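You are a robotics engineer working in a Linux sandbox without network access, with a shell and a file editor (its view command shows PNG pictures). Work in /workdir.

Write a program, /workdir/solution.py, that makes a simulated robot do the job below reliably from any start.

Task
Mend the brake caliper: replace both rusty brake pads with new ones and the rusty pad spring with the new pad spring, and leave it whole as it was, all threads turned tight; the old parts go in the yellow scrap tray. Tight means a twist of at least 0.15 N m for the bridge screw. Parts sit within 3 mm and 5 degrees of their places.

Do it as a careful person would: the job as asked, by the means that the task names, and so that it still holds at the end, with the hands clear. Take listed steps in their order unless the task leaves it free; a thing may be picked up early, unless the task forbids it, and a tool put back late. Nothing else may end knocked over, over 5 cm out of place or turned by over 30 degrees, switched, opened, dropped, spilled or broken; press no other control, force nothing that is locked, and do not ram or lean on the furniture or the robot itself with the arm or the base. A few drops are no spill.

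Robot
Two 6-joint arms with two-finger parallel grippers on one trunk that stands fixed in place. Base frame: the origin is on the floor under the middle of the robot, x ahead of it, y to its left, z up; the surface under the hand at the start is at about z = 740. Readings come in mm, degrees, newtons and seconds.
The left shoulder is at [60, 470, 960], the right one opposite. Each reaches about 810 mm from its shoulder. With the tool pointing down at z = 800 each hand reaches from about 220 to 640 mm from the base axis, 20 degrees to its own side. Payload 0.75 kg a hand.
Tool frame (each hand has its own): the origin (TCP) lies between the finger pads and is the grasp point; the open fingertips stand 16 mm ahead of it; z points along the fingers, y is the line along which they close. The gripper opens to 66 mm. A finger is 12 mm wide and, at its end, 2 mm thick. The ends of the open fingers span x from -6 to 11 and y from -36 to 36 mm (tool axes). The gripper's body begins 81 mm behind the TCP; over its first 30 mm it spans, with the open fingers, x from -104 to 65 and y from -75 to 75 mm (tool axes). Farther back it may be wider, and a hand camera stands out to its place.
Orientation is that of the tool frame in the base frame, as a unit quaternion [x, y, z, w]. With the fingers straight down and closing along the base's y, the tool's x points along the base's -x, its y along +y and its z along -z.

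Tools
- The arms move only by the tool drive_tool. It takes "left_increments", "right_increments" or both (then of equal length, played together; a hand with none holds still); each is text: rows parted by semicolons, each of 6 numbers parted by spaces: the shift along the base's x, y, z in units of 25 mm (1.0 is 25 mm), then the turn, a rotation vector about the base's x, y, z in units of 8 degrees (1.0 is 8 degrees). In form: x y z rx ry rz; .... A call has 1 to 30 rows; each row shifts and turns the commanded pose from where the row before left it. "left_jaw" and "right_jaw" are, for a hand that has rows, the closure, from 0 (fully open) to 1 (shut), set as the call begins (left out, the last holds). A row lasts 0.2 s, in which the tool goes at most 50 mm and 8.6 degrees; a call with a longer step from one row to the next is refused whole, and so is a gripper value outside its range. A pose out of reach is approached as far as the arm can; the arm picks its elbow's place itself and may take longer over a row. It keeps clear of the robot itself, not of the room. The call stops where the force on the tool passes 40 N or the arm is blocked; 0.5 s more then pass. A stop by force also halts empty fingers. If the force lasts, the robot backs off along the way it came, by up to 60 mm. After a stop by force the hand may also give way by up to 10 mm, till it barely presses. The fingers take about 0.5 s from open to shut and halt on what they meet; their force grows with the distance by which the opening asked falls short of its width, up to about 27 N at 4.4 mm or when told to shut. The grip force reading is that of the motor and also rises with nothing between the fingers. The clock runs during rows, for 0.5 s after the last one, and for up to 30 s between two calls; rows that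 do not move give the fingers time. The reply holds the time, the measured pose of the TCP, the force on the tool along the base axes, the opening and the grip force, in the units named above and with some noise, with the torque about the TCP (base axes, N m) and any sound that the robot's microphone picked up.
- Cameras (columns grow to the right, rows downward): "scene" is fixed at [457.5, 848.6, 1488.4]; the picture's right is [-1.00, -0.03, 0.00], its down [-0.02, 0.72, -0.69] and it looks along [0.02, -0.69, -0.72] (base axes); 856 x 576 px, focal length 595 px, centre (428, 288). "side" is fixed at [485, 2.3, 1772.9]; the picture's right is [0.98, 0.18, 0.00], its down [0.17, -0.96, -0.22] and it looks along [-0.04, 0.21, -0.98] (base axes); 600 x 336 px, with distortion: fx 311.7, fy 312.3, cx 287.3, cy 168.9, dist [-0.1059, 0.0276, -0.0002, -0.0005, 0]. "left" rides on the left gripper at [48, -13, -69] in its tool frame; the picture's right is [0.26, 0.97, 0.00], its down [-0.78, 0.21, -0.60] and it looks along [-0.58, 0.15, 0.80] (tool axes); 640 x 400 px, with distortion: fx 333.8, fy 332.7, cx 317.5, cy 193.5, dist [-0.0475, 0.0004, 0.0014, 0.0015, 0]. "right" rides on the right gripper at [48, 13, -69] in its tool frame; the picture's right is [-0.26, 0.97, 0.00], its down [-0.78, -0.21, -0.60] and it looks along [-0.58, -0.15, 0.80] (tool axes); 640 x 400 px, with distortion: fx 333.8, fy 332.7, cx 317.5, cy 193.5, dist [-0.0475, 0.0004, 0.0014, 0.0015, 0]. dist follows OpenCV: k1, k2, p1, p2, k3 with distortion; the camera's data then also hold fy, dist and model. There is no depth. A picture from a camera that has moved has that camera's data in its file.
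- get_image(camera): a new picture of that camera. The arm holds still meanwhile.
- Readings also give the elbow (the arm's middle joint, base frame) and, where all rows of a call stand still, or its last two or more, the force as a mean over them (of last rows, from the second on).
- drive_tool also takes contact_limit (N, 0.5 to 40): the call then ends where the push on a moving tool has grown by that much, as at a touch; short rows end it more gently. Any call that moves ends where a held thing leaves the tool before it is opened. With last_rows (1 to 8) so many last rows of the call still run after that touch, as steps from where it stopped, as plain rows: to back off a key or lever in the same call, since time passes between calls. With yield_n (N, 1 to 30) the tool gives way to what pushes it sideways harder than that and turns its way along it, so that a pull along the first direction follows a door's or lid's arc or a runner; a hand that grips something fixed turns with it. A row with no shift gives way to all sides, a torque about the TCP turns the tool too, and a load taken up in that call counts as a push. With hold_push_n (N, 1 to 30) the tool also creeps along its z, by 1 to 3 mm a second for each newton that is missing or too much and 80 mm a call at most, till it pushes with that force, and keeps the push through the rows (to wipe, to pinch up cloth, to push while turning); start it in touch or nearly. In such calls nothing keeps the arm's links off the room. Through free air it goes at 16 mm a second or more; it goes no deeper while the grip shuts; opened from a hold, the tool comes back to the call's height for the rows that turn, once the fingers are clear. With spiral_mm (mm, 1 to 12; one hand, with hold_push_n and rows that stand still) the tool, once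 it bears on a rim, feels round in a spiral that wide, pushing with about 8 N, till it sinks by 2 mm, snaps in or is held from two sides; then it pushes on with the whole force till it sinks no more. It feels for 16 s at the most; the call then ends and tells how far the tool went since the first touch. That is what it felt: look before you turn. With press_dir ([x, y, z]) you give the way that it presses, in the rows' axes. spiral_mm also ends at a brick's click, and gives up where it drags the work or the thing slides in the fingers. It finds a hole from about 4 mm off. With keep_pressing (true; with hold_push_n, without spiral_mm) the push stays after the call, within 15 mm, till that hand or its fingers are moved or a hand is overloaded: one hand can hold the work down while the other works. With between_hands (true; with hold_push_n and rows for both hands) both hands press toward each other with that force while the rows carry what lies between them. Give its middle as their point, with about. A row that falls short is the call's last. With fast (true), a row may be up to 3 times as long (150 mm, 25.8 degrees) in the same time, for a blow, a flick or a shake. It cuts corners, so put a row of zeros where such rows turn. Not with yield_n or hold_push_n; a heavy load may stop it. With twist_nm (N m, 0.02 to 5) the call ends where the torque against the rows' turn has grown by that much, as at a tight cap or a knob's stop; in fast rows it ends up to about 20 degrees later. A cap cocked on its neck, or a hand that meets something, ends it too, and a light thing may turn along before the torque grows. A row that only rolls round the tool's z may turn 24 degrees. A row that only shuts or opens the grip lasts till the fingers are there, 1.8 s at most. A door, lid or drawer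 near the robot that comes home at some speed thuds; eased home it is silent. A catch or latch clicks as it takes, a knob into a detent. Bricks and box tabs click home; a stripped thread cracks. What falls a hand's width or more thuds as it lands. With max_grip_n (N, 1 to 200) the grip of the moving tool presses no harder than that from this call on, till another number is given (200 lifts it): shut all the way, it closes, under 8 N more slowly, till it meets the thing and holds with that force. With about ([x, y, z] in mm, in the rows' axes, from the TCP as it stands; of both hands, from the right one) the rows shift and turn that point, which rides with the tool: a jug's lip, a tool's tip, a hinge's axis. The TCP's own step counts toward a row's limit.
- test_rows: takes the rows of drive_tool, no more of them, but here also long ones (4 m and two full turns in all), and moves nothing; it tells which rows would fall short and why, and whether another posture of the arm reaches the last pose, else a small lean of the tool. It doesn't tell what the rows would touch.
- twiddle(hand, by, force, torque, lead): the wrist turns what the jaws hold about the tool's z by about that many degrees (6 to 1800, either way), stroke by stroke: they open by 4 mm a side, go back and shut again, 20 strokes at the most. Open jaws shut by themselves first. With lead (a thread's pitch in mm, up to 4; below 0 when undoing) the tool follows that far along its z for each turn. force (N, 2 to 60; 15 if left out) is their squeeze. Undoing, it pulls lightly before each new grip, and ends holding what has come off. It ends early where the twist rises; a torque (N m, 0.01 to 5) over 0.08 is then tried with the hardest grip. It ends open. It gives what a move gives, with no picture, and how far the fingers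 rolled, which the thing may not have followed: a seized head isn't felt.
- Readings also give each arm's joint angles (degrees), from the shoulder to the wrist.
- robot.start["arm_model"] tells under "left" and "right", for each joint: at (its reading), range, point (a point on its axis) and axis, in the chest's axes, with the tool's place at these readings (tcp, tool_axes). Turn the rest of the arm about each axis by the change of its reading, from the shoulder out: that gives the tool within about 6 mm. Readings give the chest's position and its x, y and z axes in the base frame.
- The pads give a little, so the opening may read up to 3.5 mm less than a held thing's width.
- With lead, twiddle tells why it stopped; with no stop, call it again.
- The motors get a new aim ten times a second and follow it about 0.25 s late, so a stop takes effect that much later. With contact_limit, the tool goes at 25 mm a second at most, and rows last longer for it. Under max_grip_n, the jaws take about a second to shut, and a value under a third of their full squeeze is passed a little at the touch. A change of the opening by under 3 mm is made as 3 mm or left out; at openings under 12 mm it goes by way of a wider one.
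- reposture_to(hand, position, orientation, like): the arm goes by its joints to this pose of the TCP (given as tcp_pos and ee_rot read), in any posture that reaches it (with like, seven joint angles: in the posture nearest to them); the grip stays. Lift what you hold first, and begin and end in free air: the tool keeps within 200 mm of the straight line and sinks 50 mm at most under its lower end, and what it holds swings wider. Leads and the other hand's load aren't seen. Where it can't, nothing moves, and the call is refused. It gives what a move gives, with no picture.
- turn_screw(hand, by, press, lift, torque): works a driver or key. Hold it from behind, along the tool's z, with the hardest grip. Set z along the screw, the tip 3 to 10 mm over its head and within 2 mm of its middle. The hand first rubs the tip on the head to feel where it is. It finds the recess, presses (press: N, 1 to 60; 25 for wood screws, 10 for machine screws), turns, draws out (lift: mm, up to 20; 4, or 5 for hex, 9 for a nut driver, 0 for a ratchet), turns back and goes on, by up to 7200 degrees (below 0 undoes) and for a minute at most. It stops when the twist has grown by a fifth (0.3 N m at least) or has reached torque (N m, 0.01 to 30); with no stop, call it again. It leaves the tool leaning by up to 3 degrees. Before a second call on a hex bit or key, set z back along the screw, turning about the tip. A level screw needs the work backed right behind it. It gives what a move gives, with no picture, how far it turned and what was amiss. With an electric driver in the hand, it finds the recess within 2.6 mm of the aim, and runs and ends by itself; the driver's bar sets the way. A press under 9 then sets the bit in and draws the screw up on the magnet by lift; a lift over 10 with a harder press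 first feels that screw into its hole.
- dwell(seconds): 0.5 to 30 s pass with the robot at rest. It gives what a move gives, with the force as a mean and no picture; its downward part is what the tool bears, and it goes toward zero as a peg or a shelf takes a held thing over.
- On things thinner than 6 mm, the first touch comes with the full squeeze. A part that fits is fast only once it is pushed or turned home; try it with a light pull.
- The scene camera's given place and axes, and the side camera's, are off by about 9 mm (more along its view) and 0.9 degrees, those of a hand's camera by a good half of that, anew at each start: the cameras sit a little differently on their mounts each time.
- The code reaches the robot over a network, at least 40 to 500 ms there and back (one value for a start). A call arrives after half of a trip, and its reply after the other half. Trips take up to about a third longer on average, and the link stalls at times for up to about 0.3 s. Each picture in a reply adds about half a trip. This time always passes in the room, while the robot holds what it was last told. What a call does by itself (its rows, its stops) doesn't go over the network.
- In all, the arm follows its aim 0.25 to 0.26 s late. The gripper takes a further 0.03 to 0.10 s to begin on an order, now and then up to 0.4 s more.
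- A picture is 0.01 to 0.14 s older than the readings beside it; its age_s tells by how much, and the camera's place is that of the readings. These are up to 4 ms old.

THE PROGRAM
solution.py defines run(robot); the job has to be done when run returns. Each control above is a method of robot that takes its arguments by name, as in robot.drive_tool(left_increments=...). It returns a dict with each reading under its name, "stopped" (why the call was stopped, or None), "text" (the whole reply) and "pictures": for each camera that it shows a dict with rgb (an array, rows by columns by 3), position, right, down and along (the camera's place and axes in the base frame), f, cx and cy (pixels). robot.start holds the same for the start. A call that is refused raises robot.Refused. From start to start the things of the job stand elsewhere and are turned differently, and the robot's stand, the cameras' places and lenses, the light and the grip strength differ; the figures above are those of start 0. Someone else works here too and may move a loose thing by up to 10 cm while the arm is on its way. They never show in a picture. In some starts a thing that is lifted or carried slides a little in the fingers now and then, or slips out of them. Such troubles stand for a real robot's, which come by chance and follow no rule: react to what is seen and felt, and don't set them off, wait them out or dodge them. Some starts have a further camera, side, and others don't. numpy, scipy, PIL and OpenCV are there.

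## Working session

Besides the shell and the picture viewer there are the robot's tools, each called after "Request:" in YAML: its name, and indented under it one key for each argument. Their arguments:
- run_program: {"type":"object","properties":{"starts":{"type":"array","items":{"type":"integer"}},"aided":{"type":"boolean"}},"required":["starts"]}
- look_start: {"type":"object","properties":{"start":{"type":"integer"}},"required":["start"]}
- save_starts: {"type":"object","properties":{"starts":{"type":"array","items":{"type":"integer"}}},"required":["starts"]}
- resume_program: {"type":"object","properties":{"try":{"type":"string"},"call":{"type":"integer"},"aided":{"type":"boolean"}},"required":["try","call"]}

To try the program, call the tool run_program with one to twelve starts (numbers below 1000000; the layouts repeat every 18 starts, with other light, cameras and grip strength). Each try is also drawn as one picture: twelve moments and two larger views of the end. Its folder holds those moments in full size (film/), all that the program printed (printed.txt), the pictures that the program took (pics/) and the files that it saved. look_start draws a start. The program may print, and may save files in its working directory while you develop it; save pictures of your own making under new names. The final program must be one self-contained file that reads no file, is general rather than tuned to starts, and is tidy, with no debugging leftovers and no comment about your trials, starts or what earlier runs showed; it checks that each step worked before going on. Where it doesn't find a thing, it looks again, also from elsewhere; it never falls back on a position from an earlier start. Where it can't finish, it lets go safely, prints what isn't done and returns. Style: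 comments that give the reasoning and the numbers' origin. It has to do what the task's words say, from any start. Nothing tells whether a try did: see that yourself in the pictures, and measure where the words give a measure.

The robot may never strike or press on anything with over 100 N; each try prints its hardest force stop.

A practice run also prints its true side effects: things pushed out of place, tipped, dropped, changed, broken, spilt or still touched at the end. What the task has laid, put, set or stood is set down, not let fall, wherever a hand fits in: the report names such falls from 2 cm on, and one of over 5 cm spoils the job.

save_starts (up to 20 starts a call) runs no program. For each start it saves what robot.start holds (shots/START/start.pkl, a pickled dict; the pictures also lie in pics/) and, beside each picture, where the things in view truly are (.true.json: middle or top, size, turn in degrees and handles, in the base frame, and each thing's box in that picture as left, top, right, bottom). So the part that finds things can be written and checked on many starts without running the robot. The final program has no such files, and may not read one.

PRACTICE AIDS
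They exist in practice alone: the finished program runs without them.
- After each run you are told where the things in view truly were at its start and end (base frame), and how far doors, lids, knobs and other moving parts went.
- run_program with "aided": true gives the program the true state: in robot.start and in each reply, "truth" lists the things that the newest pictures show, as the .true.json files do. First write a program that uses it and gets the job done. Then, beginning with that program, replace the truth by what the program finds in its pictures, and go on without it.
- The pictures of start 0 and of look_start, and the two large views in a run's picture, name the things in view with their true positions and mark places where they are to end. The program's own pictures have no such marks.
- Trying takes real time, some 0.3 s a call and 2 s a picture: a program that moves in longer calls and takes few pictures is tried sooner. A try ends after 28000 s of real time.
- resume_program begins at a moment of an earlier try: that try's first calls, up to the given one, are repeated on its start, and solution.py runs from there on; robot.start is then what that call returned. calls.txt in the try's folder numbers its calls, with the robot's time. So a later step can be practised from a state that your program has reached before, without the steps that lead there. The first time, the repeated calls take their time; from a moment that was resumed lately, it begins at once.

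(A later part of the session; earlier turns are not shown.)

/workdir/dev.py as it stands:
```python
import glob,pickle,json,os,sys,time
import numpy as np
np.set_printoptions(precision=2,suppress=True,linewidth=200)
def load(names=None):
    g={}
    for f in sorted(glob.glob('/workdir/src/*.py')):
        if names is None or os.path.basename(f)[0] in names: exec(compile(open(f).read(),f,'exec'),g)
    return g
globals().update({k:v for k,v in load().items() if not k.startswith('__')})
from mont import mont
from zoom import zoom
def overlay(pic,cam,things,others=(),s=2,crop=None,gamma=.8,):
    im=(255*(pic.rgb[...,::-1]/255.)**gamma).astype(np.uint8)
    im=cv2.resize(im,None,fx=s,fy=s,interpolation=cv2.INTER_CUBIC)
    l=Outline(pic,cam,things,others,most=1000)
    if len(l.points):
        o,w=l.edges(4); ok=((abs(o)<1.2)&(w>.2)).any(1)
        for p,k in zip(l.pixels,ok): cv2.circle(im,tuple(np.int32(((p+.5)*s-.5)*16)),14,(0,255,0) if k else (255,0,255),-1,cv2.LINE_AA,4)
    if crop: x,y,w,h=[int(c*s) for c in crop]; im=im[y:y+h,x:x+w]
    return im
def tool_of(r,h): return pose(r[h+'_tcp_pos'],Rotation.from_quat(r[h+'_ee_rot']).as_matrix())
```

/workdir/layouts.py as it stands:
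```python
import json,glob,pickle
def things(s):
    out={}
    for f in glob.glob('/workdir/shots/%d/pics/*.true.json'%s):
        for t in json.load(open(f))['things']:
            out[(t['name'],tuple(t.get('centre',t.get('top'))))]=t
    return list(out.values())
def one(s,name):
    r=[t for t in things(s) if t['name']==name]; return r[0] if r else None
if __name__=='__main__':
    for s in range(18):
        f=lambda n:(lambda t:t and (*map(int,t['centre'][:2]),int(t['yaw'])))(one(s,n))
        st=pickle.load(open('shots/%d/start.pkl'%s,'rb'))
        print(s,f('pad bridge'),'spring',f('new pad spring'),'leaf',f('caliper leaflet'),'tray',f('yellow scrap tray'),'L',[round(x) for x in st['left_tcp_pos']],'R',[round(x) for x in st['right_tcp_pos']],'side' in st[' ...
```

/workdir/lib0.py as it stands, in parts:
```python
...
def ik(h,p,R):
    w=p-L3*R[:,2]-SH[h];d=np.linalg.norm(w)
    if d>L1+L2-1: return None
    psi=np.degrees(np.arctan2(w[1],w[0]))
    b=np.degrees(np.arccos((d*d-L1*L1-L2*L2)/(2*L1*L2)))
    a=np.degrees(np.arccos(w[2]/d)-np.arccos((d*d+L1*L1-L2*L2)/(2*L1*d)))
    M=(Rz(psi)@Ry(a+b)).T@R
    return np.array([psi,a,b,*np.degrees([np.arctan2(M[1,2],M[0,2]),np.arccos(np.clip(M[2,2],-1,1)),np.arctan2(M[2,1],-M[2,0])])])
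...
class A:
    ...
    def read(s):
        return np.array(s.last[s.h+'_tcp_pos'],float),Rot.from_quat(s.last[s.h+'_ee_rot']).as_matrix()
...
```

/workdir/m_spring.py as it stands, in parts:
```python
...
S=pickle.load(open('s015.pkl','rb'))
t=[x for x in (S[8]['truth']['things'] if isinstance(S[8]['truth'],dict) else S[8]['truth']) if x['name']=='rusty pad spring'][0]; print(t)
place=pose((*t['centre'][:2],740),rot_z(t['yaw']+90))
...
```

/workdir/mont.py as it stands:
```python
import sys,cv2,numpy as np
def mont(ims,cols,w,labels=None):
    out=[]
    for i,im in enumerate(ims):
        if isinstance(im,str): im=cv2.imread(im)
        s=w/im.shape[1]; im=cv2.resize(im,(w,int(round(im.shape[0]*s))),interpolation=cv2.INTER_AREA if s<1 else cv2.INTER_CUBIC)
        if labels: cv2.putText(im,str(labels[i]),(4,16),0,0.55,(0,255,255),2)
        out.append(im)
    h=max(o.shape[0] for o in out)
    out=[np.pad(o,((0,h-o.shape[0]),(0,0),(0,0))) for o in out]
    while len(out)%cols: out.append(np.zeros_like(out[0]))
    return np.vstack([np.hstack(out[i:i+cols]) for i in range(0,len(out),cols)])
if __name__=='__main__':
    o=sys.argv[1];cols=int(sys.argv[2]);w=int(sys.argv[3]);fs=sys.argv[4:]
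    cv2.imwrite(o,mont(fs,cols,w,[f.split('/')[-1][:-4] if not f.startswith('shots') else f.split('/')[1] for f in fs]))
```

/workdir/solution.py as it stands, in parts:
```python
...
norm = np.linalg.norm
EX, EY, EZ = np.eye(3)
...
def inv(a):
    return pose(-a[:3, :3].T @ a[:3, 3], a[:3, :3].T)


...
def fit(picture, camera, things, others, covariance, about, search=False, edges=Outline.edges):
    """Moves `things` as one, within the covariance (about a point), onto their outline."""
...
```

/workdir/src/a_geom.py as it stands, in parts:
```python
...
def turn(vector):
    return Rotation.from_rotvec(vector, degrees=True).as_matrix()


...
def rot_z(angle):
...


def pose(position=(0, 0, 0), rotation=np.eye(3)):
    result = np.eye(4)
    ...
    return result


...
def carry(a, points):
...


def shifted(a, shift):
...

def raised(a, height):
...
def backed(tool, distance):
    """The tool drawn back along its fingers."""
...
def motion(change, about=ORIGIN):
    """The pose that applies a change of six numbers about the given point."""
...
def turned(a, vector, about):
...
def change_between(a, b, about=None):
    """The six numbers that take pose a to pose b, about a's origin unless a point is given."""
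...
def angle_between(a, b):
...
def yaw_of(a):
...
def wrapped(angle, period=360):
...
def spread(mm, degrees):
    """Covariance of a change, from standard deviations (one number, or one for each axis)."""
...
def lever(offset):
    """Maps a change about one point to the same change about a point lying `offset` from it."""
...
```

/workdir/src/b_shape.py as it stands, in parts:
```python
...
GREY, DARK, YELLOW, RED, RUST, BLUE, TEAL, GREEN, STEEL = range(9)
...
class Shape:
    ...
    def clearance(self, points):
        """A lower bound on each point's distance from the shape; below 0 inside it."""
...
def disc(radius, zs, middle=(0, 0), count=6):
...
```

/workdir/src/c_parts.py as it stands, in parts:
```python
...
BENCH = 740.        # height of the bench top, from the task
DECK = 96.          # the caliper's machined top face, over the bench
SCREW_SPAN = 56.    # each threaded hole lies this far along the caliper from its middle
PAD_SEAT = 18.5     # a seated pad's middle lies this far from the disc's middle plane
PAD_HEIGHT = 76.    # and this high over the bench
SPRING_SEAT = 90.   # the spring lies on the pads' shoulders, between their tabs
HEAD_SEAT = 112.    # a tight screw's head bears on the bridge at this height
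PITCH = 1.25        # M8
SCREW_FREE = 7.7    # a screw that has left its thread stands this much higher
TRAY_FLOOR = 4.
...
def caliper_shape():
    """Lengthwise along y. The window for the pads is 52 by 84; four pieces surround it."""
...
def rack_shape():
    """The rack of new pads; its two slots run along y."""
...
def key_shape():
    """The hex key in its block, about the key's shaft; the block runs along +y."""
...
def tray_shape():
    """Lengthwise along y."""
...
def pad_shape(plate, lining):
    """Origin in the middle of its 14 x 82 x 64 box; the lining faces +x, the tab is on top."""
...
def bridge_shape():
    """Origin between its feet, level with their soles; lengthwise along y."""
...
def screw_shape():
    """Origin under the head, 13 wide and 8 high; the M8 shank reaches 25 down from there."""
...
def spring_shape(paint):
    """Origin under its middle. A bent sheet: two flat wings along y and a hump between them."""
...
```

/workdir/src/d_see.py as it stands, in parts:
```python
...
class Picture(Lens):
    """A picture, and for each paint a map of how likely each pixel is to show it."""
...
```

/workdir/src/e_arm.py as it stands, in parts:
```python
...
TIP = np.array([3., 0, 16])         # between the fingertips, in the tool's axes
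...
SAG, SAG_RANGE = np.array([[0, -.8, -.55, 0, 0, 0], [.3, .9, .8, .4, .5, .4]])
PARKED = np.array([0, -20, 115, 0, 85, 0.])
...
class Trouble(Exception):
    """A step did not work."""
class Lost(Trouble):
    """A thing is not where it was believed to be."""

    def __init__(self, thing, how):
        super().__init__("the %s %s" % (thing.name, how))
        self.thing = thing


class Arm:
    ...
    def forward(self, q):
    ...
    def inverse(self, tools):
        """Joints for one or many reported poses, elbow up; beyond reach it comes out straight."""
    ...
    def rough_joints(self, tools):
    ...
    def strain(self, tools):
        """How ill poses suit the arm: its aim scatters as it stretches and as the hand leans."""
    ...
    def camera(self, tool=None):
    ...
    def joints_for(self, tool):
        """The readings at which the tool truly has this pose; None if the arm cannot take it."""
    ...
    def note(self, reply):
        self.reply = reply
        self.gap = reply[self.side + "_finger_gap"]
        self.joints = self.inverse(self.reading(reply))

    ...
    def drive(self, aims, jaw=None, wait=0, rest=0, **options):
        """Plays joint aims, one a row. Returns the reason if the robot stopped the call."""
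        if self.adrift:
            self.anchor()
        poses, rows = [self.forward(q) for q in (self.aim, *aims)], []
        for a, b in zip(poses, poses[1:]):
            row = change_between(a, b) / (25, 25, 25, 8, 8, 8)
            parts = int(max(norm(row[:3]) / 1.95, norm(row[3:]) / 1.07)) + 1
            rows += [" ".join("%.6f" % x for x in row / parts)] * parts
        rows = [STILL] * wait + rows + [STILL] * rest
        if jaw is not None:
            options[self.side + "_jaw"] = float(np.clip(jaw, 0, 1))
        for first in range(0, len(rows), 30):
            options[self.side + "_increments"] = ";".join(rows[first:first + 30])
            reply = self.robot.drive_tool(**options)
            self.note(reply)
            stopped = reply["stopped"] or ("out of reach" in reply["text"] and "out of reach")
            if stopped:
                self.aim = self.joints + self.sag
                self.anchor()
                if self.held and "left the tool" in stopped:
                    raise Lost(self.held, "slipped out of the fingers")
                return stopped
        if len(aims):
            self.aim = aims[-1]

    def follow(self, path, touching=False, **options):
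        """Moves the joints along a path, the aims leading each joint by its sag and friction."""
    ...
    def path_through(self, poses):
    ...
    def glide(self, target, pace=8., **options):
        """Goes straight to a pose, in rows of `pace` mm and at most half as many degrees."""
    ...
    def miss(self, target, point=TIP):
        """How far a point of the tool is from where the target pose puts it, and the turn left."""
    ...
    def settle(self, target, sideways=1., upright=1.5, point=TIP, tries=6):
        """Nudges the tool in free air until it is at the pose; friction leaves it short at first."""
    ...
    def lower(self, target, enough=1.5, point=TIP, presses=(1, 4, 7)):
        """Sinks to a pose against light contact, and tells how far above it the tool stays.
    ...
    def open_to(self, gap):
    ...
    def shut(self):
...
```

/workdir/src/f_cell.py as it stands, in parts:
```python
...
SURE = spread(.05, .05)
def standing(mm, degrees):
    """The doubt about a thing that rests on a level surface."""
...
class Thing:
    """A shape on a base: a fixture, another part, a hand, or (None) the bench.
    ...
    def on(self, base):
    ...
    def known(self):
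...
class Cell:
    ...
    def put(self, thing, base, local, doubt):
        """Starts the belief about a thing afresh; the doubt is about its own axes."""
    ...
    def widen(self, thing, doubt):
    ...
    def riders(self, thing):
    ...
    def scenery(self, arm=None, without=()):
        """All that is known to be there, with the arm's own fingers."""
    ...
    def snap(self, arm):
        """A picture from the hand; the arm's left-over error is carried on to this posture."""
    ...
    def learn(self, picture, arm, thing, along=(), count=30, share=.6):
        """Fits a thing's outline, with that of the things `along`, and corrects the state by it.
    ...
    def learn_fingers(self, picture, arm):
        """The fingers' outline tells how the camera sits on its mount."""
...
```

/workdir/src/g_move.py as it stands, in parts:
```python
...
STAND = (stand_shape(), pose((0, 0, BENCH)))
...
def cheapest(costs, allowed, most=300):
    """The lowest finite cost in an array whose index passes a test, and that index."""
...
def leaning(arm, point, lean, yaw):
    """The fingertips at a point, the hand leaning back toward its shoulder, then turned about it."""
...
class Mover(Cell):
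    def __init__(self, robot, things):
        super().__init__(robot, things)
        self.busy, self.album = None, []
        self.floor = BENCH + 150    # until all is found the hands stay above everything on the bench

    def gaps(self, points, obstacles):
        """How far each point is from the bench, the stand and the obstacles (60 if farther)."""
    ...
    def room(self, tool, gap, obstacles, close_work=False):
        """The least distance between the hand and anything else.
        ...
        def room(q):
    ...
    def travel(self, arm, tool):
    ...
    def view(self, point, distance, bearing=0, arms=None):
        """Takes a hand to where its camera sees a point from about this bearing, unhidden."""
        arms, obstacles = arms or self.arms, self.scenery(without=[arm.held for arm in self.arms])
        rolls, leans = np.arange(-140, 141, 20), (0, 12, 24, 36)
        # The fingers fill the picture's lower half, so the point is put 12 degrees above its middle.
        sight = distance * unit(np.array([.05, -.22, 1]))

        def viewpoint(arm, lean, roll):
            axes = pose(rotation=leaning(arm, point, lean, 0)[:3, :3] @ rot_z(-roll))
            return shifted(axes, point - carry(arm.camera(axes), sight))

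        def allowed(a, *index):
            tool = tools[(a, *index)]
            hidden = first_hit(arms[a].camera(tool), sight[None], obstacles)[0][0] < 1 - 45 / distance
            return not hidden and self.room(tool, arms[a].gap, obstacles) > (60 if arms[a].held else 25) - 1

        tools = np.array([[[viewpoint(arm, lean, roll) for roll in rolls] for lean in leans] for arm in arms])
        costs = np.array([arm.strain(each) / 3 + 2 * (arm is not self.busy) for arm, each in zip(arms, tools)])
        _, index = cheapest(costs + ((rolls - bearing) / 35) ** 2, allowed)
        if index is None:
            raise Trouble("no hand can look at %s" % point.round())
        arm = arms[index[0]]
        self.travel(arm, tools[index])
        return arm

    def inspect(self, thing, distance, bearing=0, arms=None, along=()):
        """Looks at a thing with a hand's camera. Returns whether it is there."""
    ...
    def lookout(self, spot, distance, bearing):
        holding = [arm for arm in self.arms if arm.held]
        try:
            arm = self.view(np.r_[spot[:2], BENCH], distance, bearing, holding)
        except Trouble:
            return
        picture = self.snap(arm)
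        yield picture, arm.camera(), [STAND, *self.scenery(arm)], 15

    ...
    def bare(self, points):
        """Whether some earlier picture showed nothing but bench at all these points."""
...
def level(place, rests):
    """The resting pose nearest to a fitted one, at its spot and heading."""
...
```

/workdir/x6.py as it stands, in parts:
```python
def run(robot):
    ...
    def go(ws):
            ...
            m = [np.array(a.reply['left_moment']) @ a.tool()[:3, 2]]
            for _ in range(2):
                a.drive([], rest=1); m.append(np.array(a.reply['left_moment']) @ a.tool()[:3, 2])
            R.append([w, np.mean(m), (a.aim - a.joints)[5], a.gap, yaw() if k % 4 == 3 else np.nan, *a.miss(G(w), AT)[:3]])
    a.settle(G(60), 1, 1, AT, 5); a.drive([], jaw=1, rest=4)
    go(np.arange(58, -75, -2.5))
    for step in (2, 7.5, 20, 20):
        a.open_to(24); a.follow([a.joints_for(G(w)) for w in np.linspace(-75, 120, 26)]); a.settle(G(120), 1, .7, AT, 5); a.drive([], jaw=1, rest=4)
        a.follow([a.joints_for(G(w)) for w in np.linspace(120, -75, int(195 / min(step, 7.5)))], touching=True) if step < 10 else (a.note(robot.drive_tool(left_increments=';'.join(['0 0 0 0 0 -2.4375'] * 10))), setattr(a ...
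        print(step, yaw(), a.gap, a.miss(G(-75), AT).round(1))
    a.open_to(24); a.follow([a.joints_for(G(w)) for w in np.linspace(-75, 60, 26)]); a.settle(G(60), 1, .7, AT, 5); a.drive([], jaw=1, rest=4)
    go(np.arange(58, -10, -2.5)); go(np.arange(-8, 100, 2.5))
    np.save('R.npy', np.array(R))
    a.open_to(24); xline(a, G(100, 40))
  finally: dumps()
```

```bash
cd /workdir; cat > src/h_hand.py <<'EOF'


# ---------------------------------------------------------------------------------------------
# Picking parts up and setting them down.
# ---------------------------------------------------------------------------------------------

def pinches(point, axis, width, play, extra=0.):
    """Grips that close along an axis at a point of a part, at every lean about that axis.

    Each is the tool's pose in the part's axes, the opening it reads, the opening to come with,
    and an added cost. A leaning fingertip reaches lower with one corner, so it grips higher."""
    grips = []
    for closing in (axis, -axis):
        for lean in range(-45, 46, 5):
            along = turn(closing * lean) @ -EZ
            axes = np.array([np.cross(closing, along), closing, along]).T
            tips = np.add(point, EZ * 4 * abs(np.sin(np.radians(lean))))
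            grips.append((pose(tips - axes @ TIP, axes), width, width + play, extra))
    return grips


class Part(Thing):
    """A thing to be carried. `draw` is how far it has to rise to be out of the caliper."""

    def __init__(self, name, shape, paint, rests, grips, draw):
        super().__init__(name, shape, paint, rests)
        self.grips, self.widths, self.openings, self.extras = (np.array(x) for x in zip(*grips))
        self.draw = draw


def held_doubt(local, mm, degrees):
    """The doubt about a held part: between flat fingers it can only slide and swing."""
    to_part = np.kron(np.eye(2), local[:3, :3].T) @ lever(local[:3, 3] - TIP)
    return to_part @ spread((mm, .25, mm), (.4, degrees, .4)) @ to_part.T


class Handler(Mover):
    RELAY = 5.      # what setting a part down on the way and gripping it anew counts, in strain

    def strains(self, part, places, lift):
        """For each arm, place and grip: the worst strain of coming, gripping and lifting."""
        tools = places[:, None] @ part.grips
        return part.extras + np.array([np.max([arm.strain(tools), arm.strain(raised(tools, lift)),
                                               arm.strain(backed(tools, 40))], axis=0) for arm in self.arms])

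    def clear(self, part, place, grip):
        others, tool = self.scenery(without=self.riders(part)), place @ part.grips[grip]
        return all(self.room(backed(tool, back), part.openings[grip], others, True) > 0 for back in (0, 30))

    def bench_places(self, part):
        """Poses on bare bench, with a finger's width to spare all round."""
        spots = np.array([[x, y, BENCH + 5] for x in range(320, 620, 30) for y in range(-450, 451, 30)], float)
        others, reach = self.scenery(without=self.riders(part)), norm(part.shape.corners[:, :2], axis=1).max()
        rim = np.vstack([disc(radius, [0], count=5) for radius in (reach / 3, reach * 2 / 3, reach + 10)])
        spots = [spot for spot in spots if self.gaps(spot + rim + EZ * 15, others).min() > 18
                 and self.gaps(spot + rim, others).min() > 4.9]
        spots = [spot for spot in spots if self.bare(spot + rim - EZ * 5)] or spots
        return np.array([pose((x, y, part.rests[0][2, 3]), rot_z(yaw)) for x, y, _ in spots
                         for yaw in range(0, 360, 20)]).reshape(-1, 4, 4)

    def plan(self, part, places, lift, care=1., extra=0.):
        """The cost of bringing a part to one of these places, and the arm and grip to begin with.

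        The last item is None, or a pose on the bench where the part has to be gripped anew."""
        here, grips = part.place(), range(len(part.grips))
        take = self.strains(part, here[None], self.lift_of(part))
        take[..., [not (np.isfinite(take[..., g]).any() and self.clear(part, here, g)) for g in grips]] = np.inf
        leave = care * self.strains(part, places, lift) + np.reshape(extra, (-1, 1))
        direct, index = cheapest(take + leave, lambda a, p, g: self.clear(part, places[p], g))
        best = (direct, self.arms[index[0]], index[2], None) if index else (np.inf,)
        if direct > self.RELAY + 1:
            finish = np.array([[cheapest(row[:, g], lambda p: self.clear(part, places[p], g), 4)[0]
                                for g in grips] for row in leave])
            spots = self.bench_places(part)
            between = self.strains(part, spots, 25) / 2
            legs = take + between, between + finish[:, None]
            way = norm(spots[:, :3, 3] - here[:3, 3], axis=1) + norm(spots[:, :3, 3] - places[0, :3, 3], axis=1)
            totals = sum(leg.min((0, 2)) for leg in legs) + way / 600 + self.RELAY

            def chosen(s):
                return [cheapest(leg[:, s], lambda a, g: self.clear(part, spots[s], g), 2)[1] for leg in legs]

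            total, spot = cheapest(np.where(totals < direct, totals, np.inf), lambda s: all(chosen(s)))
            if spot:
                a, grip = chosen(*spot)[0]
                best = total, self.arms[a], grip, spots[spot]
        if np.isinf(best[0]):
            raise Trouble("no hand can bring the %s to its place" % part.name)
        return best

    def lift_of(self, part):
        """How far a part has to rise to be free; the rack's slots are 16 mm deep."""
        return part.draw if part.base is self.caliper else 30

    def check_place(self, arm, part):
        """Corrects the belief from where the hand is now; someone may have moved the part."""
        picture = self.snap(arm)
        if part.base:
            self.learn(picture, arm, part.base)
        if not self.learn(picture, arm, part, count=20) and part.base is not self.caliper:
            raise Lost(part, "is not where it was")

    def pick(self, arm, part, grip):
        def tool(back=0):
            return backed(part.place() @ part.grips[grip], back)

        self.use(arm)
        arm.open_to(part.openings[grip])
        for back in (90, 40):
            if arm.joints_for(tool(back)) is not None:
                self.travel(arm, tool(back))
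                self.check_place(arm, part)
        arm.glide(tool(16), 6)
        arm.settle(tool(16), 1.2, 2)
        self.check_place(arm, part)
        arm.glide(tool(), 3)
        arm.settle(tool(), 1.5, 1, tries=3)
        arm.shut()
        if abs(arm.gap - part.widths[grip]) > 2.2:
            arm.open_to(part.openings[grip])
            arm.glide(backed(arm.place(), 40))
            raise Lost(part, "was not between the fingers")
        # Shutting centres the part and squares it to the fingers; in their plane it stays put.
        nominal, lift = inv(part.grips[grip]), self.lift_of(part)
        local = motion(change_between(nominal, part.on(arm), TIP) * (1, 0, 1, 0, 1, 0), TIP) @ nominal
        self.put(part, arm, local, held_doubt(local, 1, 1.2))
        arm.held, arm.grip = part, grip
        above = raised(arm.place(), lift)
        arm.glide(above, 4)
        arm.settle(above, 4, 4, tries=3)
        self.check_hold(arm)
        if arm.miss(above)[2] > 10:
            raise Trouble("the %s does not come out" % part.name)

    def check_hold(self, arm, over=None):
        """Makes sure the part is still held, and sees whether it has slid in the fingers."""
        part = arm.held
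        if arm.gap < part.widths[arm.grip] - 3:
            raise Lost(part, "slipped out of the fingers")
        picture = self.snap(arm)
        if over:
            self.learn(picture, arm, over)
        if not self.learn(picture, arm, part, count=15, share=.65):
            self.widen(part, held_doubt(part.on(arm), 3, 6))
            self.learn(picture, arm, part, count=15, share=.55)

    def carrying(self, arm, place):
        """The tool's pose that brings the held part to a place."""
        return place @ inv(arm.held.on(arm))

    def release(self, arm, base, local, doubt):
        part, arm.held = arm.held, None
        self.put(part, base, local, doubt)
        arm.follow([arm.joints])    # takes the push off, lest the hand jump as it opens
        arm.open_to(part.openings[arm.grip])
        arm.glide(backed(arm.place(), 20), 4)
        arm.glide(backed(arm.place(), 20), 6)

    def set_down(self, arm, base, local):
        """Stands the held part on the bench or on a base, feeling for the surface."""
        def tool(height):
            return self.carrying(arm, raised(base.place() @ local if base else local, height))

        self.travel(arm, tool(25))
        self.check_hold(arm, base)
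        arm.glide(tool(10), 4)
        arm.settle(tool(10), 3, 2.5, tries=3)
        for depth in (4, 8, 12, 16):
            arm.glide(tool(-depth), 2.5, touching=True)
            if -arm.miss(tool(-depth))[2] > 3.5:
                break
        reached = arm.held.on(base) if base else arm.held.place()
        self.release(arm, base, level(reached, [local]), standing(2, 2))
EOF
cat > src/i_screw.py <<'EOF'


# ---------------------------------------------------------------------------------------------
# Turning the screws. At the caliper the arms cannot stand the long hex key upright, but the top
# of each head is six-sided, and fingertips on its flats give about 0.27 N m before they slip.
# ---------------------------------------------------------------------------------------------

class Spinner:
    """One hand at one screw, turning about the screw's axis stroke by stroke."""

    OPEN = 24.      # leaves 5 mm on each side of the head
    TWIST = .2      # N m: a third over what the task asks for

    def __init__(self, job, screw):
        self.job, self.screw, self.higher = job, screw, 0.
        yaws, point = np.arange(-160, 161, 5), screw.place()[:3, 3] + EZ * 10
        choices = []
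        for arm in job.arms:
            for lean in (0, 10, 15, 20, 25, 30, 35):
                tools = np.array([leaning(arm, point, lean, yaw) for yaw in yaws])
                bad = yaws[np.isinf(arm.strain(tools)) | (arm.rough_joints(tools)[:, 2] < 26)]
                low, high = max([-165, *bad[bad <= 0]]) + 5, min([165, *bad[bad >= 0]]) - 5
                if high - low >= 60:
                    choices.append((high - low - 3 * lean, arm, lean, low, high))
        if not choices:
            raise Trouble("no hand can turn the " + screw.name)
        _, self.arm, self.lean, self.low, self.high = max(choices, key=lambda choice: choice[0])
        job.use(self.arm)
        self.arm.open_to(self.OPEN)
        for yaw, back in ((self.low / 4, 70), (self.high / 4, 35)):
            self.yaw = yaw
            if self.arm.joints_for(backed(self.tool(yaw), back)) is not None:
                job.travel(self.arm, backed(self.tool(yaw), back))
                job.learn(job.snap(self.arm), self.arm, job.caliper, [job.bridge])

    def tool(self, yaw, press=0):
        """The head is round for its lowest 3 mm; the fingertips stay just above that."""
        height = 4.2 + .03 * self.lean + self.higher - press
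        return leaning(self.arm, self.screw.place()[:3, 3] + EZ * height, self.lean, yaw)

    def rise(self):
        """How far the head stands above its seat."""
        return self.screw.on(self.job.caliper)[2, 3] - HEAD_SEAT

    def swing(self, yaw, pace=7.5, press=0, **options):
        yaws = np.linspace(self.yaw, yaw, int(abs(yaw - self.yaw) / pace) + 2)[1:]
        self.yaw = yaw
        return self.arm.follow(self.arm.path_through([self.tool(each, press) for each in yaws]), **options)

    def come_down(self):
        self.arm.glide(backed(self.tool(self.yaw), 12), 6)
        self.arm.settle(backed(self.tool(self.yaw), 12), 1.5, 3, tries=3)
        self.arm.glide(self.tool(self.yaw), 3)

    def grip(self):
        """Shuts on the head, which reads 10.5 across its flats and 12 across its corners."""
        self.arm.settle(self.tool(self.yaw), 1.5, 1, tries=6)
        self.arm.shut()
        return 9.5 < self.arm.gap < 13.5

    def look(self):
        """Measures the head's height. Returns whether it stands upright about where believed."""
        picture = self.job.snap(self.arm)
        self.job.learn(picture, self.arm, self.job.caliper, [self.job.bridge])
        self.job.widen(self.screw, spread((.1, .1, .7), .1))
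        return self.job.learn(picture, self.arm, self.screw, count=12, share=.6)

    def stroke(self, sense, pace=7.5, span=360, **options):
        """One stroke, and back with open fingers; sense 1 undoes. Returns the turn and any stop."""
        first, last = (self.low, self.high)[::sense]
        last = first + sense * min(span, self.high - self.low)
        if self.yaw != first:
            self.swing(first)
        held = self.grip()
        stopped = held and self.swing(last, pace, touching=True, rest=2, **options)
        held = held and self.arm.gap > 9.5
        self.arm.open_to(self.OPEN)
        if stopped:
            self.yaw = first + sense * abs(wrapped(sense * yaw_of(self.arm.place() @ inv(self.tool(first))) - 170) + 170)
        turn_made = abs(self.yaw - first) * held
        if not held:
            self.arm.glide(backed(self.tool(self.yaw), 25), 4)
            self.look()
            self.come_down()
        self.swing(first)
        rise = np.clip(self.rise() + sense * PITCH * turn_made / 360, 0, SCREW_FREE)
        self.screw.local = raised(self.screw.local, rise - self.rise())
        return turn_made, stopped

    def turns(self, sense, angle, **options):
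        """Strokes for about an angle, then a look at the head. Returns any stop."""
        for _ in range(int(np.ceil(angle / (self.high - self.low)))):
            _, stopped = self.stroke(sense, **options)
            if stopped:
                break
        self.look()
        return stopped

    def leave(self):
        self.arm.glide(backed(self.tool(self.yaw), 25), 5)

    def undo(self):
        self.come_down()
        self.look()
        spare = 0
        for _ in range(20):
            if self.rise() < .3:
                self.stroke(1, 2.5, 70)     # slowly, or the tight head squeezes out of the fingers
            self.turns(1, 300)
            spare += self.rise() > SCREW_FREE - .8
            if spare > 2:
                return self.leave()
        raise Trouble("the %s does not come out of its thread" % self.screw.name)

    def centre(self):
        """A screw that came down on its bush's rim leans; a pinch from two sides rights it."""
        middle = (self.low + self.high) / 2
        self.arm.open_to(32)
        self.come_down()
        for attempt in range(4):
            seen = 0
            for yaw in (middle - 45, middle + 45):
                self.swing(np.clip(yaw, self.low, self.high))
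                self.grip()
                self.arm.open_to(32)
                seen += self.look()
            if seen == 2 and self.rise() < SCREW_FREE + 1.3:
                return self.leave()
        raise Trouble("the %s does not drop into its hole" % self.screw.name)

    def tighten(self):
        self.come_down()
        for _ in range(24):
            if self.rise() > 1.2:
                self.turns(-1, 300, press=4 * (self.rise() > SCREW_FREE - 1.2), twist_nm=self.TWIST)
                continue
            stopped = self.turns(-1, 1, pace=5, twist_nm=self.TWIST)
            if "torque" in str(stopped) and self.rise() < .9:
                _, stopped = self.stroke(-1, 2.5, 70, twist_nm=self.TWIST)
                if "torque" in str(stopped):
                    return self.leave()
        raise Trouble("the %s does not get tight" % self.screw.name)
EOF
cat > src/j_job.py <<'EOF'


# ---------------------------------------------------------------------------------------------
# The job.
# ---------------------------------------------------------------------------------------------

def resting(height, period):
    return [pose((0, 0, BENCH + height), rot_z(yaw)) for yaw in range(0, period, 15)]


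def make_pad(name, plate, lining):
    # The tab is 4.7 thick and stands 12 mm over the deck; the fingertips stop 2.5 mm above that.
    return Part(name, pad_shape(plate, lining), plate, resting(32, 360), pinches((-4.65, 0, 22.5), EX, 4.5, 10), 64)


def make_spring(name, paint):
    # By the sides of its hump; across its ends only if it cannot be reached otherwise.
    grips = pinches((0, 0, 3.5), EY, 20, 10) + pinches((0, 0, 4), EX, 37.3, 10, 4)
    return Part(name, spring_shape(paint), paint, resting(0, 180), grips, 28)


PAD_SEATS = [pose((side * PAD_SEAT, 0, PAD_HEIGHT), rot_z(90 + 90 * side)) for side in (-1, 1)]
SPRING_SEATS = [pose((0, 0, SPRING_SEAT), rot_z(yaw)) for yaw in (0, 180)]
BRIDGE_SEATS = [pose((0, 0, DECK), rot_z(yaw)) for yaw in (0, 180)]
SCREW_SEATS = [pose((0, side * SCREW_SPAN, HEAD_SEAT)) for side in (1, -1)]


class Job(Handler):
    def __init__(self, robot):
        self.caliper = Thing("caliper", caliper_shape(), RED, resting(0, 180))
        self.rack = Thing("rack", rack_shape(), BLUE, resting(0, 180))
        self.key = Thing("hex key", key_shape(), GREEN, resting(0, 360))
        self.tray = Thing("scrap tray", tray_shape(), YELLOW, resting(0, 180))
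        self.bridge = Part("bridge", bridge_shape(), YELLOW, resting(0, 180), pinches((0, 0, 9.5), EX, 25.2, 7), 30)
        self.screws = [Thing(which + " screw", screw_shape()) for which in ("first", "second")]
        self.old_pads = [make_pad("rusty pad", RUST, RUST) for _ in range(2)]
        self.new_pads = [make_pad("new pad", BLUE, DARK) for _ in range(2)]
        self.old_spring, self.new_spring = make_spring("rusty spring", RUST), make_spring("new spring", STEEL)
        super().__init__(robot, [self.caliper, self.rack, self.key, self.tray, self.bridge, *self.screws,
                                 *self.old_pads, *self.new_pads, self.old_spring, self.new_spring])

    def steps(self):
        first, second = self.screws
        return [("find the parts", self.survey),
                ("undo the first screw", lambda: Spinner(self, first).undo()),
                ("undo the second screw", lambda: Spinner(self, second).undo()),
                ("take off the bridge", self.remove_bridge),
                ("scrap the rusty spring", lambda: self.scrap(self.old_spring)),
                ("scrap the first rusty pad", lambda: self.scrap(self.old_pads[0])),
                ("scrap the second rusty pad", lambda: self.scrap(self.old_pads[1])),
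                ("fit the first new pad", self.fit_pad),
                ("fit the second new pad", self.fit_pad),
                ("fit the new spring", self.fit_spring),
                ("put the bridge back", self.fit_bridge),
                ("drop the first screw into its hole", lambda: Spinner(self, first).centre()),
                ("drop the second screw into its hole", lambda: Spinner(self, second).centre()),
                ("tighten the first screw", lambda: Spinner(self, first).tighten()),
                ("tighten the second screw", lambda: Spinner(self, second).tighten())]

    def need(self, thing, fitted=()):
        if not self.find(thing, fitted):
            raise Trouble("the %s is nowhere to be seen" % thing.name)

    def survey(self):
        for arm in self.arms:
            self.learn_fingers(Picture(self.robot.start["pictures"][arm.side]), arm)
        for arm in self.arms:
            self.go(arm, PARKED)
        self.need(self.caliper, [(self.bridge, BRIDGE_SEATS[0]), *zip(self.screws, SCREW_SEATS),
                                 *zip(self.old_pads, PAD_SEATS), (self.old_spring, SPRING_SEATS[0])])
        # Views from several sides tell each arm's joint errors apart.
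        for arm in sorted(self.arms, key=lambda each: each is not self.busy):
            seen = [self.inspect(self.caliper, distance, bearing, [arm], [self.bridge])
                    for distance, bearing in ((300, 0), (230, -70), (200, 70), (170, 140), (170, -130))]
            if sum(seen) < 2:
                raise Trouble("the %s hand does not see the caliper" % arm.side)
        self.need(self.rack, [(pad, pose((x, 0, 36))) for pad, x in zip(self.new_pads, (-27, 27))])
        self.sort_out_pads()
        self.find(self.key, tries=5)    # only to keep clear of it
        self.need(self.new_spring)
        self.need(self.tray)
        self.floor = BENCH

    def sort_out_pads(self):
        """Tells which way each new pad's lining faces, by which of the two outlines fits better."""
        agreed = np.zeros((2, 2))
        for bearing in (-60, 60):
            self.inspect(self.rack, 200, bearing)
            arm = self.busy
            picture = self.snap(arm)
            for k, pad in enumerate(self.new_pads):
                for flip in (0, 1):
                    place = pad.place() @ pose(rotation=rot_z(180 * flip))
                    agreed[k, flip] += fit(picture, arm.camera(), [(pad.shape, place)], self.scenery(arm, [pad]),
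                                           spread(.4, .4), place[:3, 3]).count
        for pad, flip in zip(self.new_pads, agreed.argmax(1)):
            self.put(pad, self.rack, pad.local @ pose(rotation=rot_z(180 * flip)), spread((.7, 1.5, .5), 1))

    def take(self, part, places, lift, care=1., extra=0.):
        """Gets a part into a hand that can bring it to one of the places, by way of the bench if need be."""
        for _ in range(3):
            if not part.known():
                self.need(part)
            _, arm, grip, relay = self.plan(part, places, lift, care, extra)
            self.pick(arm, part, grip)
            if relay is None:
                return arm
            self.set_down(arm, None, relay)
        raise Trouble("no good grip on the " + part.name)

    def best_place(self, arm, places, lift, extra=0.):
        """Of these places, the one that suits the grip the hand has."""
        part = arm.held
        costs = self.strains(part, places, lift)[self.arms.index(arm), :, arm.grip] + extra
        _, index = cheapest(costs, lambda p: self.clear(part, places[p], arm.grip))
        if index is None:
            raise Trouble("the %s cannot be put down from this grip" % part.name)
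        return places[index]

    def remove_bridge(self):
        """The loose screws hang in the bridge and go with it."""
        self.hang_screws(0)
        places = self.bench_places(self.bridge)
        way = norm(places[:, :3, 3] - self.caliper.place()[:3, 3], axis=1) / 200
        # The middle of the bench is the only part that both arms reach; it is kept free.
        extra = way + 3 * (abs(places[:, 1, 3]) < 130)
        arm = self.take(self.bridge, places, 25, extra=extra)
        self.set_down(arm, None, self.best_place(arm, places, 25, extra))
        self.hang_screws(9)

    def hang_screws(self, rise):
        for screw, seat in zip(self.screws, SCREW_SEATS):
            self.put(screw, self.bridge, raised(seat, rise - DECK), SURE)

    def tray_places(self, part):
        """Poses on the tray's floor, 12 mm from its wall and 15 mm from the other scrap."""
        others = [(each.shape, each.on(self.tray)) for each in self.riders(self.tray) if each is not self.tray]
        places = []
        for local in (pose((x, y, TRAY_FLOOR + part.rests[0][2, 3] - BENCH), rot_z(yaw))
                      for x in range(-48, 49, 16) for y in range(-72, 73, 18) for yaw in range(0, 360, 20)):
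            points = carry(local, part.shape.spots[::8])
            if (abs(points[:, :2]) < (63, 88)).all() and all(
                    shape.clearance(carry(inv(place), points)).min() > 15 for shape, place in others):
                places.append(local)
        return self.tray.place() @ np.array(places).reshape(-1, 4, 4)

    def scrap(self, part):
        if not self.inspect(self.tray, 300):
            self.need(self.tray)
        places = self.tray_places(part)
        # Scrap goes near the wall, which leaves room for the rest.
        extra = -abs(carry(inv(self.tray.place()), places[:, :3, 3])[:, 0]) / 100 + .5
        arm = self.take(part, places, 50, extra=extra)
        local = inv(self.tray.place()) @ self.best_place(arm, places, 50, extra)
        self.travel(arm, self.carrying(arm, raised(self.tray.place() @ local, 50)))
        self.check_hold(arm, self.tray)
        self.set_down(arm, self.tray, local)

    def fit_pad(self):
        """Of the pads and seats left, takes the pairing that strains the arms least."""
        pads = [pad for pad in self.new_pads if pad.base is not self.caliper]
        seats = [seat for seat in PAD_SEATS if not any(
            pad.base is self.caliper and pad.local[0, 3] * seat[0, 3] > 0 for pad in self.new_pads)]
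        places = self.caliper.place() @ np.array(seats)
        if len(pads) == 2:
            costs = [sum(self.plan(pad, place[None], pad.draw, 2)[0] for pad, place in zip(order, places))
                     for order in (pads, pads[::-1])]
            pads = pads[::1 if costs[0] < costs[1] else -1]
        arm = self.take(pads[0], places[:1], pads[0].draw, 2)
        self.hover(arm, seats[0], 70)
        # The window is 2 mm longer than the pad; the slot beside the disc 1.5 mm wider.
        outward = EX * np.sign(seats[0][0, 3])
        self.corner_first(arm, seats[0], EY, 41, 52, 10, [
            (6, -4.5, -3.5 * outward, 1), (-7, -4.5, -3.5 * outward, 1), (-7, 4, 3 * outward, 1),
            (-13, 3.5, 3 * outward, 0), (-30, 1, 3 * outward, 0), (-48, 0, outward, 0)])
        self.seat(arm, seats[0])

    def fit_spring(self):
        places = self.caliper.place() @ np.array(SPRING_SEATS)
        arm = self.take(self.new_spring, places, 28, 2)
        seat = inv(self.caliper.place()) @ self.best_place(arm, places, 28)
        self.hover(arm, seat, 35)
        # It passes between the tabs, 18 mm above its seat, with 1.8 mm to spare on either side.
        self.corner_first(arm, seat, EX, 19, 18, 15, [
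            (5, -3.5, ORIGIN, 1), (-5, -3.5, ORIGIN, 1), (-5, 4, ORIGIN, 1), (-9, 3.5, ORIGIN, 0)])
        arm.settle(self.carrying(arm, raised(self.caliper.place() @ seat, 9)), 1, 2)
        self.seat(arm, seat)

    def hover(self, arm, seat, height):
        """Brings the held part over a seat, by way of a place from which both show well."""
        for back in (45, 0):
            tool = backed(self.carrying(arm, raised(self.caliper.place() @ seat, height)), back)
            if arm.joints_for(tool) is not None:
                self.travel(arm, tool)
                self.check_hold(arm, self.caliper)

    def corner_first(self, arm, seat, along, half, rim, tilt, stages):
        """Enters a close opening with one lower corner, then slides to that end and levels out.

        The arm's aim scatters by more than the play, but a tilted part has several mm of it.
        Each stage gives that corner's height over the rim, its shift toward its own end, a
        further shift, and whether the part is still tilted. All is in the caliper's axes."""
        def tool(end, height, shift, aside, tilted):
            corner = seat[:3, 3] + end * half + EZ * arm.held.shape.corners[:, 2].min()
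            local = turned(seat, np.cross(EZ, end) * tilt * tilted, corner)
            return self.carrying(arm, self.caliper.place() @ shifted(local, end * shift + aside + EZ * (rim + height)))

        end = min((along, -along), key=lambda each: arm.strain(tool(each, *stages[0])))
        lowest = carry(arm.held.on(arm), EZ * arm.held.shape.corners[:, 2].min())
        arm.glide(tool(end, *stages[0]), 5)
        arm.settle(tool(end, *stages[0]), 1.2, 2, lowest)
        self.check_hold(arm, self.caliper)
        arm.settle(tool(end, *stages[0]), 1.2, 2, lowest)
        for stage in stages[1:]:
            if arm.lower(tool(end, *stage), 2.5, lowest, (0, 3)) > 3.5:
                arm.glide(raised(tool(end, *stages[0]), 10), 4)
                raise Trouble("the %s does not go into the caliper" % arm.held.name)

    def seat(self, arm, seat):
        part = arm.held
        if arm.lower(self.carrying(arm, self.caliper.place() @ seat), 1) > 2.5:
            arm.glide(raised(arm.place(), part.draw), 4)
            raise Trouble("the %s does not reach its seat" % part.name)
        self.release(arm, self.caliper, seat, spread(1, 1.5))
        self.check_place(arm, part)

    def fit_bridge(self):
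        places = self.caliper.place() @ np.array(BRIDGE_SEATS)
        self.inspect(self.bridge, 170, 90)
        arm = self.take(self.bridge, places, 30, 2)
        self.hang_screws(0)
        seat = inv(self.caliper.place()) @ self.best_place(arm, places, 30)
        self.hover(arm, seat, 30)

        def tool(height, shift=ORIGIN):
            return self.carrying(arm, shifted(self.caliper.place() @ seat, shift + EZ * height))

        arm.glide(tool(16), 4)
        arm.settle(tool(16), .8, 1.5)
        high = arm.lower(tool(0), 1.5, presses=(2, 4))
        # Its hollow feet go over bushes 4 mm high; on top of them it circles until it drops.
        for radius in (1.5, 3, 4.5):
            for angle in range(0, 360, 90):
                if high > 2:
                    arm.follow(arm.path_through([tool(-3, rot_z(angle + more) @ EX * radius)
                                                 for more in (22, 45, 67, 90)]), touching=True)
                    high = -arm.miss(tool(0))[2]
        if high > 2:
            arm.glide(tool(30), 4)
            raise Trouble("the bridge does not sit down")
        self.release(arm, self.caliper, seat, spread(.5, .5))
        for screw, place in zip(self.screws, SCREW_SEATS):
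            self.put(screw, self.caliper, raised(place, SCREW_FREE), spread(.3, 1))


def run(robot):
    job = Job(robot)
    for name, step in job.steps():
        print(name)
        step()
    job.use(None)
EOF
python3 - <<'EOF'
s=open('/workdir/src/j_job.py').read()
s=s.replace('''        self.hang_screws(0)
        places = self.bench_places''','''        self.hang_screws(SCREW_FREE)
        places = self.bench_places''').replace('''extra=extra)
        self.set_down(arm, None''','''extra=extra)
        self.hang_screws(0)
        self.set_down(arm, None''')
open('/workdir/src/j_job.py','w').write(s)
EOF
cat > mock.py <<'EOF'
from dev import *
import dev
from layouts import one
G=Job.__init__.__globals__
class Mock:
    class Refused(Exception): pass
    def __init__(s,n):
        s.start=pickle.load(open('shots/%d/start.pkl'%n,'rb'));s.r={k:v for k,v in s.start.items() if k!='pictures'};s.r['stopped']=None;s.r['text']='';s.cmd={};s.calls=0;s.rows=0
    def set(s,side,T):
        a=s.job.arms[side=='right'];s.cmd[side]=T;q=a.inverse(T)-SAG
        if s.job.arms[side=='right'].held and a.touching: pass
        T=a.forward(q);s.r[side+'_tcp_pos']=T[:3,3];s.r[side+'_ee_rot']=Rotation.from_matrix(T[:3,:3]).as_quat();return dict(s.r)
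    def reposture_to(s,hand,position,orientation,like): return s.set(hand,pose(position,Rotation.from_quat(orientation).as_matrix()))
    def drive_tool(s,**k):
        side='left' if 'left_increments' in k else 'right';T=s.cmd[side];s.calls+=1
        for row in k[side+'_increments'].split(';'):
            T=motion(np.array(row.split(),float)*(25,25,25,8,8,8),T[:3,3])@T;s.rows+=1
        if side+'_jaw' in k: s.r[side+'_finger_gap']=max(66*(1-k[side+'_jaw']),s.want if k[side+'_jaw']==1 else 0)
        return s.set(side,T)
def trial(n,spring=None):
    m=Mock(n);j=Job(m);m.job=j;c=np.array(one(n,'pad bridge')['centre'][:2]);sp=one(n,'new pad spring');log=[]
    P=lambda xy,yaw=0:pose((*xy,BENCH),rot_z(yaw))
    T={j.caliper:P(c),j.rack:P(c+(50,-260)),j.key:P(c+(-155,-314)),j.tray:P(c+(10,280),2),j.new_spring:P(sp['centre'][:2],sp['yaw']+90) if spring is None else P(spring[:2],spring[2])}
    def find(thing,fitted=(),tries=0):
        j.put(thing,None,T[thing],SURE)
        for p,l in fitted: j.put(p,thing,l,SURE)
        j.view(thing.place()[:3,3]+EZ*20,300);return True
    j.find=find;j.learn=lambda *a,**k:True;j.snap=lambda a:None;j.sort_out_pads=lambda:None;j.bare=lambda p:True
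    j.inspect=lambda t,d,b=0,arms=None,along=():j.view(np.r_[t.place()[:2,3],carry(t.place(),t.shape.corners)[:,2].max()],d,b,arms)
    pick=j.pick;sd=j.set_down;hv=j.hover
    lean=lambda a:angle_between(a.place()[:3,2],-EZ)
    def pk(a,p,g): m.want=p.widths[g];pick(a,p,g);log.append('%s%s%d/%d'%(a.side[0].upper(),'x'*int(p.extras[g]>0),lean(a),a.joints[2]))
    def sdn(a,b,l):
        sd(a,b,l);log.append('>%s/%d'%('tray' if b else '(%d,%d)'%tuple(l[:2,3]),a.joints[2]))
    def hov(a,s,h): hv(a,s,h);log.append('>seat/%d'%a.joints[2])
    j.pick,j.set_down,j.hover=pk,sdn,hov
    t0=time.time()
    for name,step in j.steps():
        if 'screw' in name:
            if 'undo' in name: s=Spinner(j,j.screws['second' in name]);s.come_down();s.swing(s.low);s.swing(s.high);s.leave();log.append('%s%d:%d'%(s.arm.side[0].upper(),s.lean,s.high-s.low))
            continue
        try: step();log.append('|')
        except Trouble as e: log.append('FAIL %s: %s'%(name,e));break
    print(n,c,' '.join(log),'%ds %dcalls %drows'%(time.time()-t0,m.calls,m.rows),flush=True)
if __name__=='__main__':
    for n in map(int,sys.argv[1:]): trial(n)
EOF
(OMP_NUM_THREADS=1 timeout 550 python3 mock.py 0 1 2 5 > m1.txt 2>&1 &) ; OMP_NUM_THREADS=1 timeout 550 python3 mock.py 4 9 15 17; sleep 5; cat m1.txt
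```

```text
4 [475.  50.] FAIL find the parts: no hand can look at [475.  50. 760.] 0s 4calls 77rows
9 [ 525. -100.] FAIL find the parts: no hand can look at [ 525. -100.  760.] 0s 3calls 72rows
15 [525. 100.] FAIL find the parts: no hand can look at [525. 100. 760.] 0s 4calls 71rows
17 [475.  50.] FAIL find the parts: no hand can look at [475.  50. 760.] 0s 4calls 81rows
0 [475. 150.] FAIL find the parts: no hand can look at [475. 150. 760.] 0s 3calls 75rows
1 [ 475. -150.] FAIL find the parts: no hand can look at [ 475. -150.  760.] 0s 3calls 79rows
2 [475.  50.] FAIL find the parts: no hand can look at [475.  50. 760.] 0s 3calls 58rows
5 [475. -50.] FAIL find the parts: no hand can look at [475. -50. 760.] 0s 4calls 84rows
```

```bash
cd /workdir; sed -i 's/j.view(thing.place()\[:3,3\]+EZ\*20,300);return True/j.inspect(thing,200+1.2*thing.shape.radius);return True/' mock.py; cat > mk.sh <<'EOF'
export OMP_NUM_THREADS=1 OPENBLAS_NUM_THREADS=1
(timeout 550 python3 mock.py $1 > m1.txt 2>&1) & timeout 550 python3 mock.py $2; wait; cat m1.txt
EOF
sh mk.sh "0 1 2 5" "4 9 15 17"
```

```text
4 [475.  50.] FAIL find the parts: no hand can look at [475.  50. 840.] 0s 8calls 147rows
9 [ 525. -100.] FAIL find the parts: no hand can look at [ 525. -100.  840.] 0s 7calls 136rows
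15 [525. 100.] FAIL find the parts: no hand can look at [525. 100. 840.] 0s 8calls 140rows
17 [475.  50.] FAIL find the parts: no hand can look at [475.  50. 840.] 0s 8calls 151rows
0 [475. 150.] FAIL find the parts: no hand can look at [475. 150. 840.] 0s 8calls 150rows
1 [ 475. -150.] FAIL find the parts: no hand can look at [ 475. -150.  840.] 0s 8calls 148rows
2 [475.  50.] FAIL find the parts: no hand can look at [475.  50. 840.] 0s 7calls 128rows
5 [475. -50.] FAIL find the parts: no hand can look at [475. -50. 840.] 0s 8calls 150rows
```

```bash
cd /workdir; cat > ed.py <<'EOF'
def sub(f,*pairs):
    f='/workdir/'+f; s=open(f).read()
    for a,b in zip(pairs[::2],pairs[1::2]):
        assert s.count(a)==1,(f,s.count(a),a); s=s.replace(a,b)
    open(f,'w').write(s)
def between(f,a,b,new):
    f='/workdir/'+f; s=open(f).read(); assert s.count(a)==1,(f,s.count(a),a); i=s.index(a); j=s.index(b,i) if b else len(s); open(f,'w').write(s[:i]+new+s[j:])
EOF
python3 - <<'EOF'
from ed import *
sub('src/g_move.py','BENCH + 150 ','BENCH + 120 ',
'''            raise Trouble("no hand can look at %s" % point.round())
''','''            return None
''','''from about this bearing, unhidden."""
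        arms, obstacles = arms or self.arms,''','''from about this bearing, unhidden.

        Returns that arm, or None if there is no such place."""
        arms = arms or [arm for arm in self.arms if arm.held] or self.arms
        obstacles =''',
'''        picture = self.snap(arm)
        seen =''','''        if arm is None:
            return False
        picture = self.snap(arm)
        seen =''',
'''                holding = [arm for arm in self.arms if arm.held]
                try:
                    if self.inspect(thing, 200 + 1.2 * whole.radius, 0, holding, [part for part, _ in fitted]):
                        return True
                except Trouble:
                    pass
''','''                if self.inspect(thing, 200 + 1.2 * whole.radius, along=[part for part, _ in fitted]):
                    return True
''')
between('src/g_move.py','''        holding = [arm for arm in self.arms if arm.held]''','    def find','''        arm = self.view(np.r_[spot[:2], BENCH], distance, bearing)
        if arm:
            picture = self.snap(arm)
            yield picture, arm.camera(), [STAND, *self.scenery(arm)], 15

''')
sub('src/j_job.py','(170, 140), (170, -130)','(180, 140), (180, -130)')
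sub('mock.py',"d,b,arms)\n","d,b,arms) or print('noview',t.name,d,b)\n")
EOF
sh mk.sh "0 1 2 5" "4 9 15 17"
```

```text
Traceback (most recent call last):
  File "/workdir/mock.py", line 46, in <module>
    for n in map(int,sys.argv[1:]): trial(n)
                                    ~~~~~^^^
  File "/workdir/mock.py", line 42, in trial
    try: step();log.append('|')
         ~~~~^^
  File "/workdir/src/j_job.py", line 75, in survey
    if sum(seen) < 2:
       ~~~^^^^^^
TypeError: unsupported operand type(s) for +: 'int' and 'Arm'Traceback (most recent call last):
  File "/workdir/mock.py", line 46, in <module>
    for n in map(int,sys.argv[1:]): trial(n)
                                    ~~~~~^^^
  File "/workdir/mock.py", line 42, in trial
    try: step();log.append('|')
         ~~~~^^
  File "/workdir/src/j_job.py", line 75, in survey
    if sum(seen) < 2:
       ~~~^^^^^^
TypeError: unsupported operand type(s) for +: 'int' and 'Arm'
```

```bash
cd /workdir; sed -i "s/along=():j.view(/along=():bool(j.view(/; s/d,b,arms) or print('noview',t.name,d,b)/d,b,arms) or print('noview',t.name,d,b))/" mock.py; sh mk.sh "0 1 2 5" "4 9 15 17"
```

```text
4 [475.  50.] | L0:320 R20:100 R34/32 >(410,-360)/63 | FAIL scrap the rusty spring: the rusty spring does not come out 5s 108calls 1136rows
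9 [ 525. -100.] | R25:100 R0:320 R20/39 >(350,-60)/89 | R20/51 >(350,90)/50 L1/76 >tray/63 | R20/45 >(350,90)/46 L4/79 >tray/50 | R29/35 >(380,90)/59 L4/68 >tray/46 | R15/54 >seat/43 | R30/56 >seat/41 | R14/94 >seat/42 | R19/86 >seat/42 | 16s 461calls 2778rows
15 [525. 100.] | L0:320 L25:100 L20/41 >(350,150)/66 | FAIL scrap the rusty spring: the rusty spring does not come out 4s 102calls 971rows
noview new spring 253.67488798311553 0
17 [475.  50.] | L0:320 R20:100 R34/31 >(410,-360)/63 | FAIL scrap the rusty spring: the rusty spring does not come out 4s 108calls 1141rows
0 [475. 150.] | L0:320 L0:320 FAIL take off the bridge: no hand can bring the bridge to its place 3s 52calls 778rows
1 [ 475. -150.] | R0:320 R0:320 FAIL take off the bridge: no hand can bring the bridge to its place 3s 52calls 828rows
2 [475.  50.] | L0:320 R20:100 R34/32 >(410,-360)/63 | FAIL scrap the rusty spring: the rusty spring does not come out 5s 108calls 1153rows
5 [475. -50.] | L20:100 R0:320 L34/32 >(350,420)/86 | L40/22 >tray/108 | L36/40 >tray/53 | R24/41 >(320,60)/68 L0/70 >tray/58 | R14/67 >seat/45 | R24/66 >seat/43 | R14/102 >seat/41 | L40/90 >seat/39 | 16s 416calls 2865rows
```

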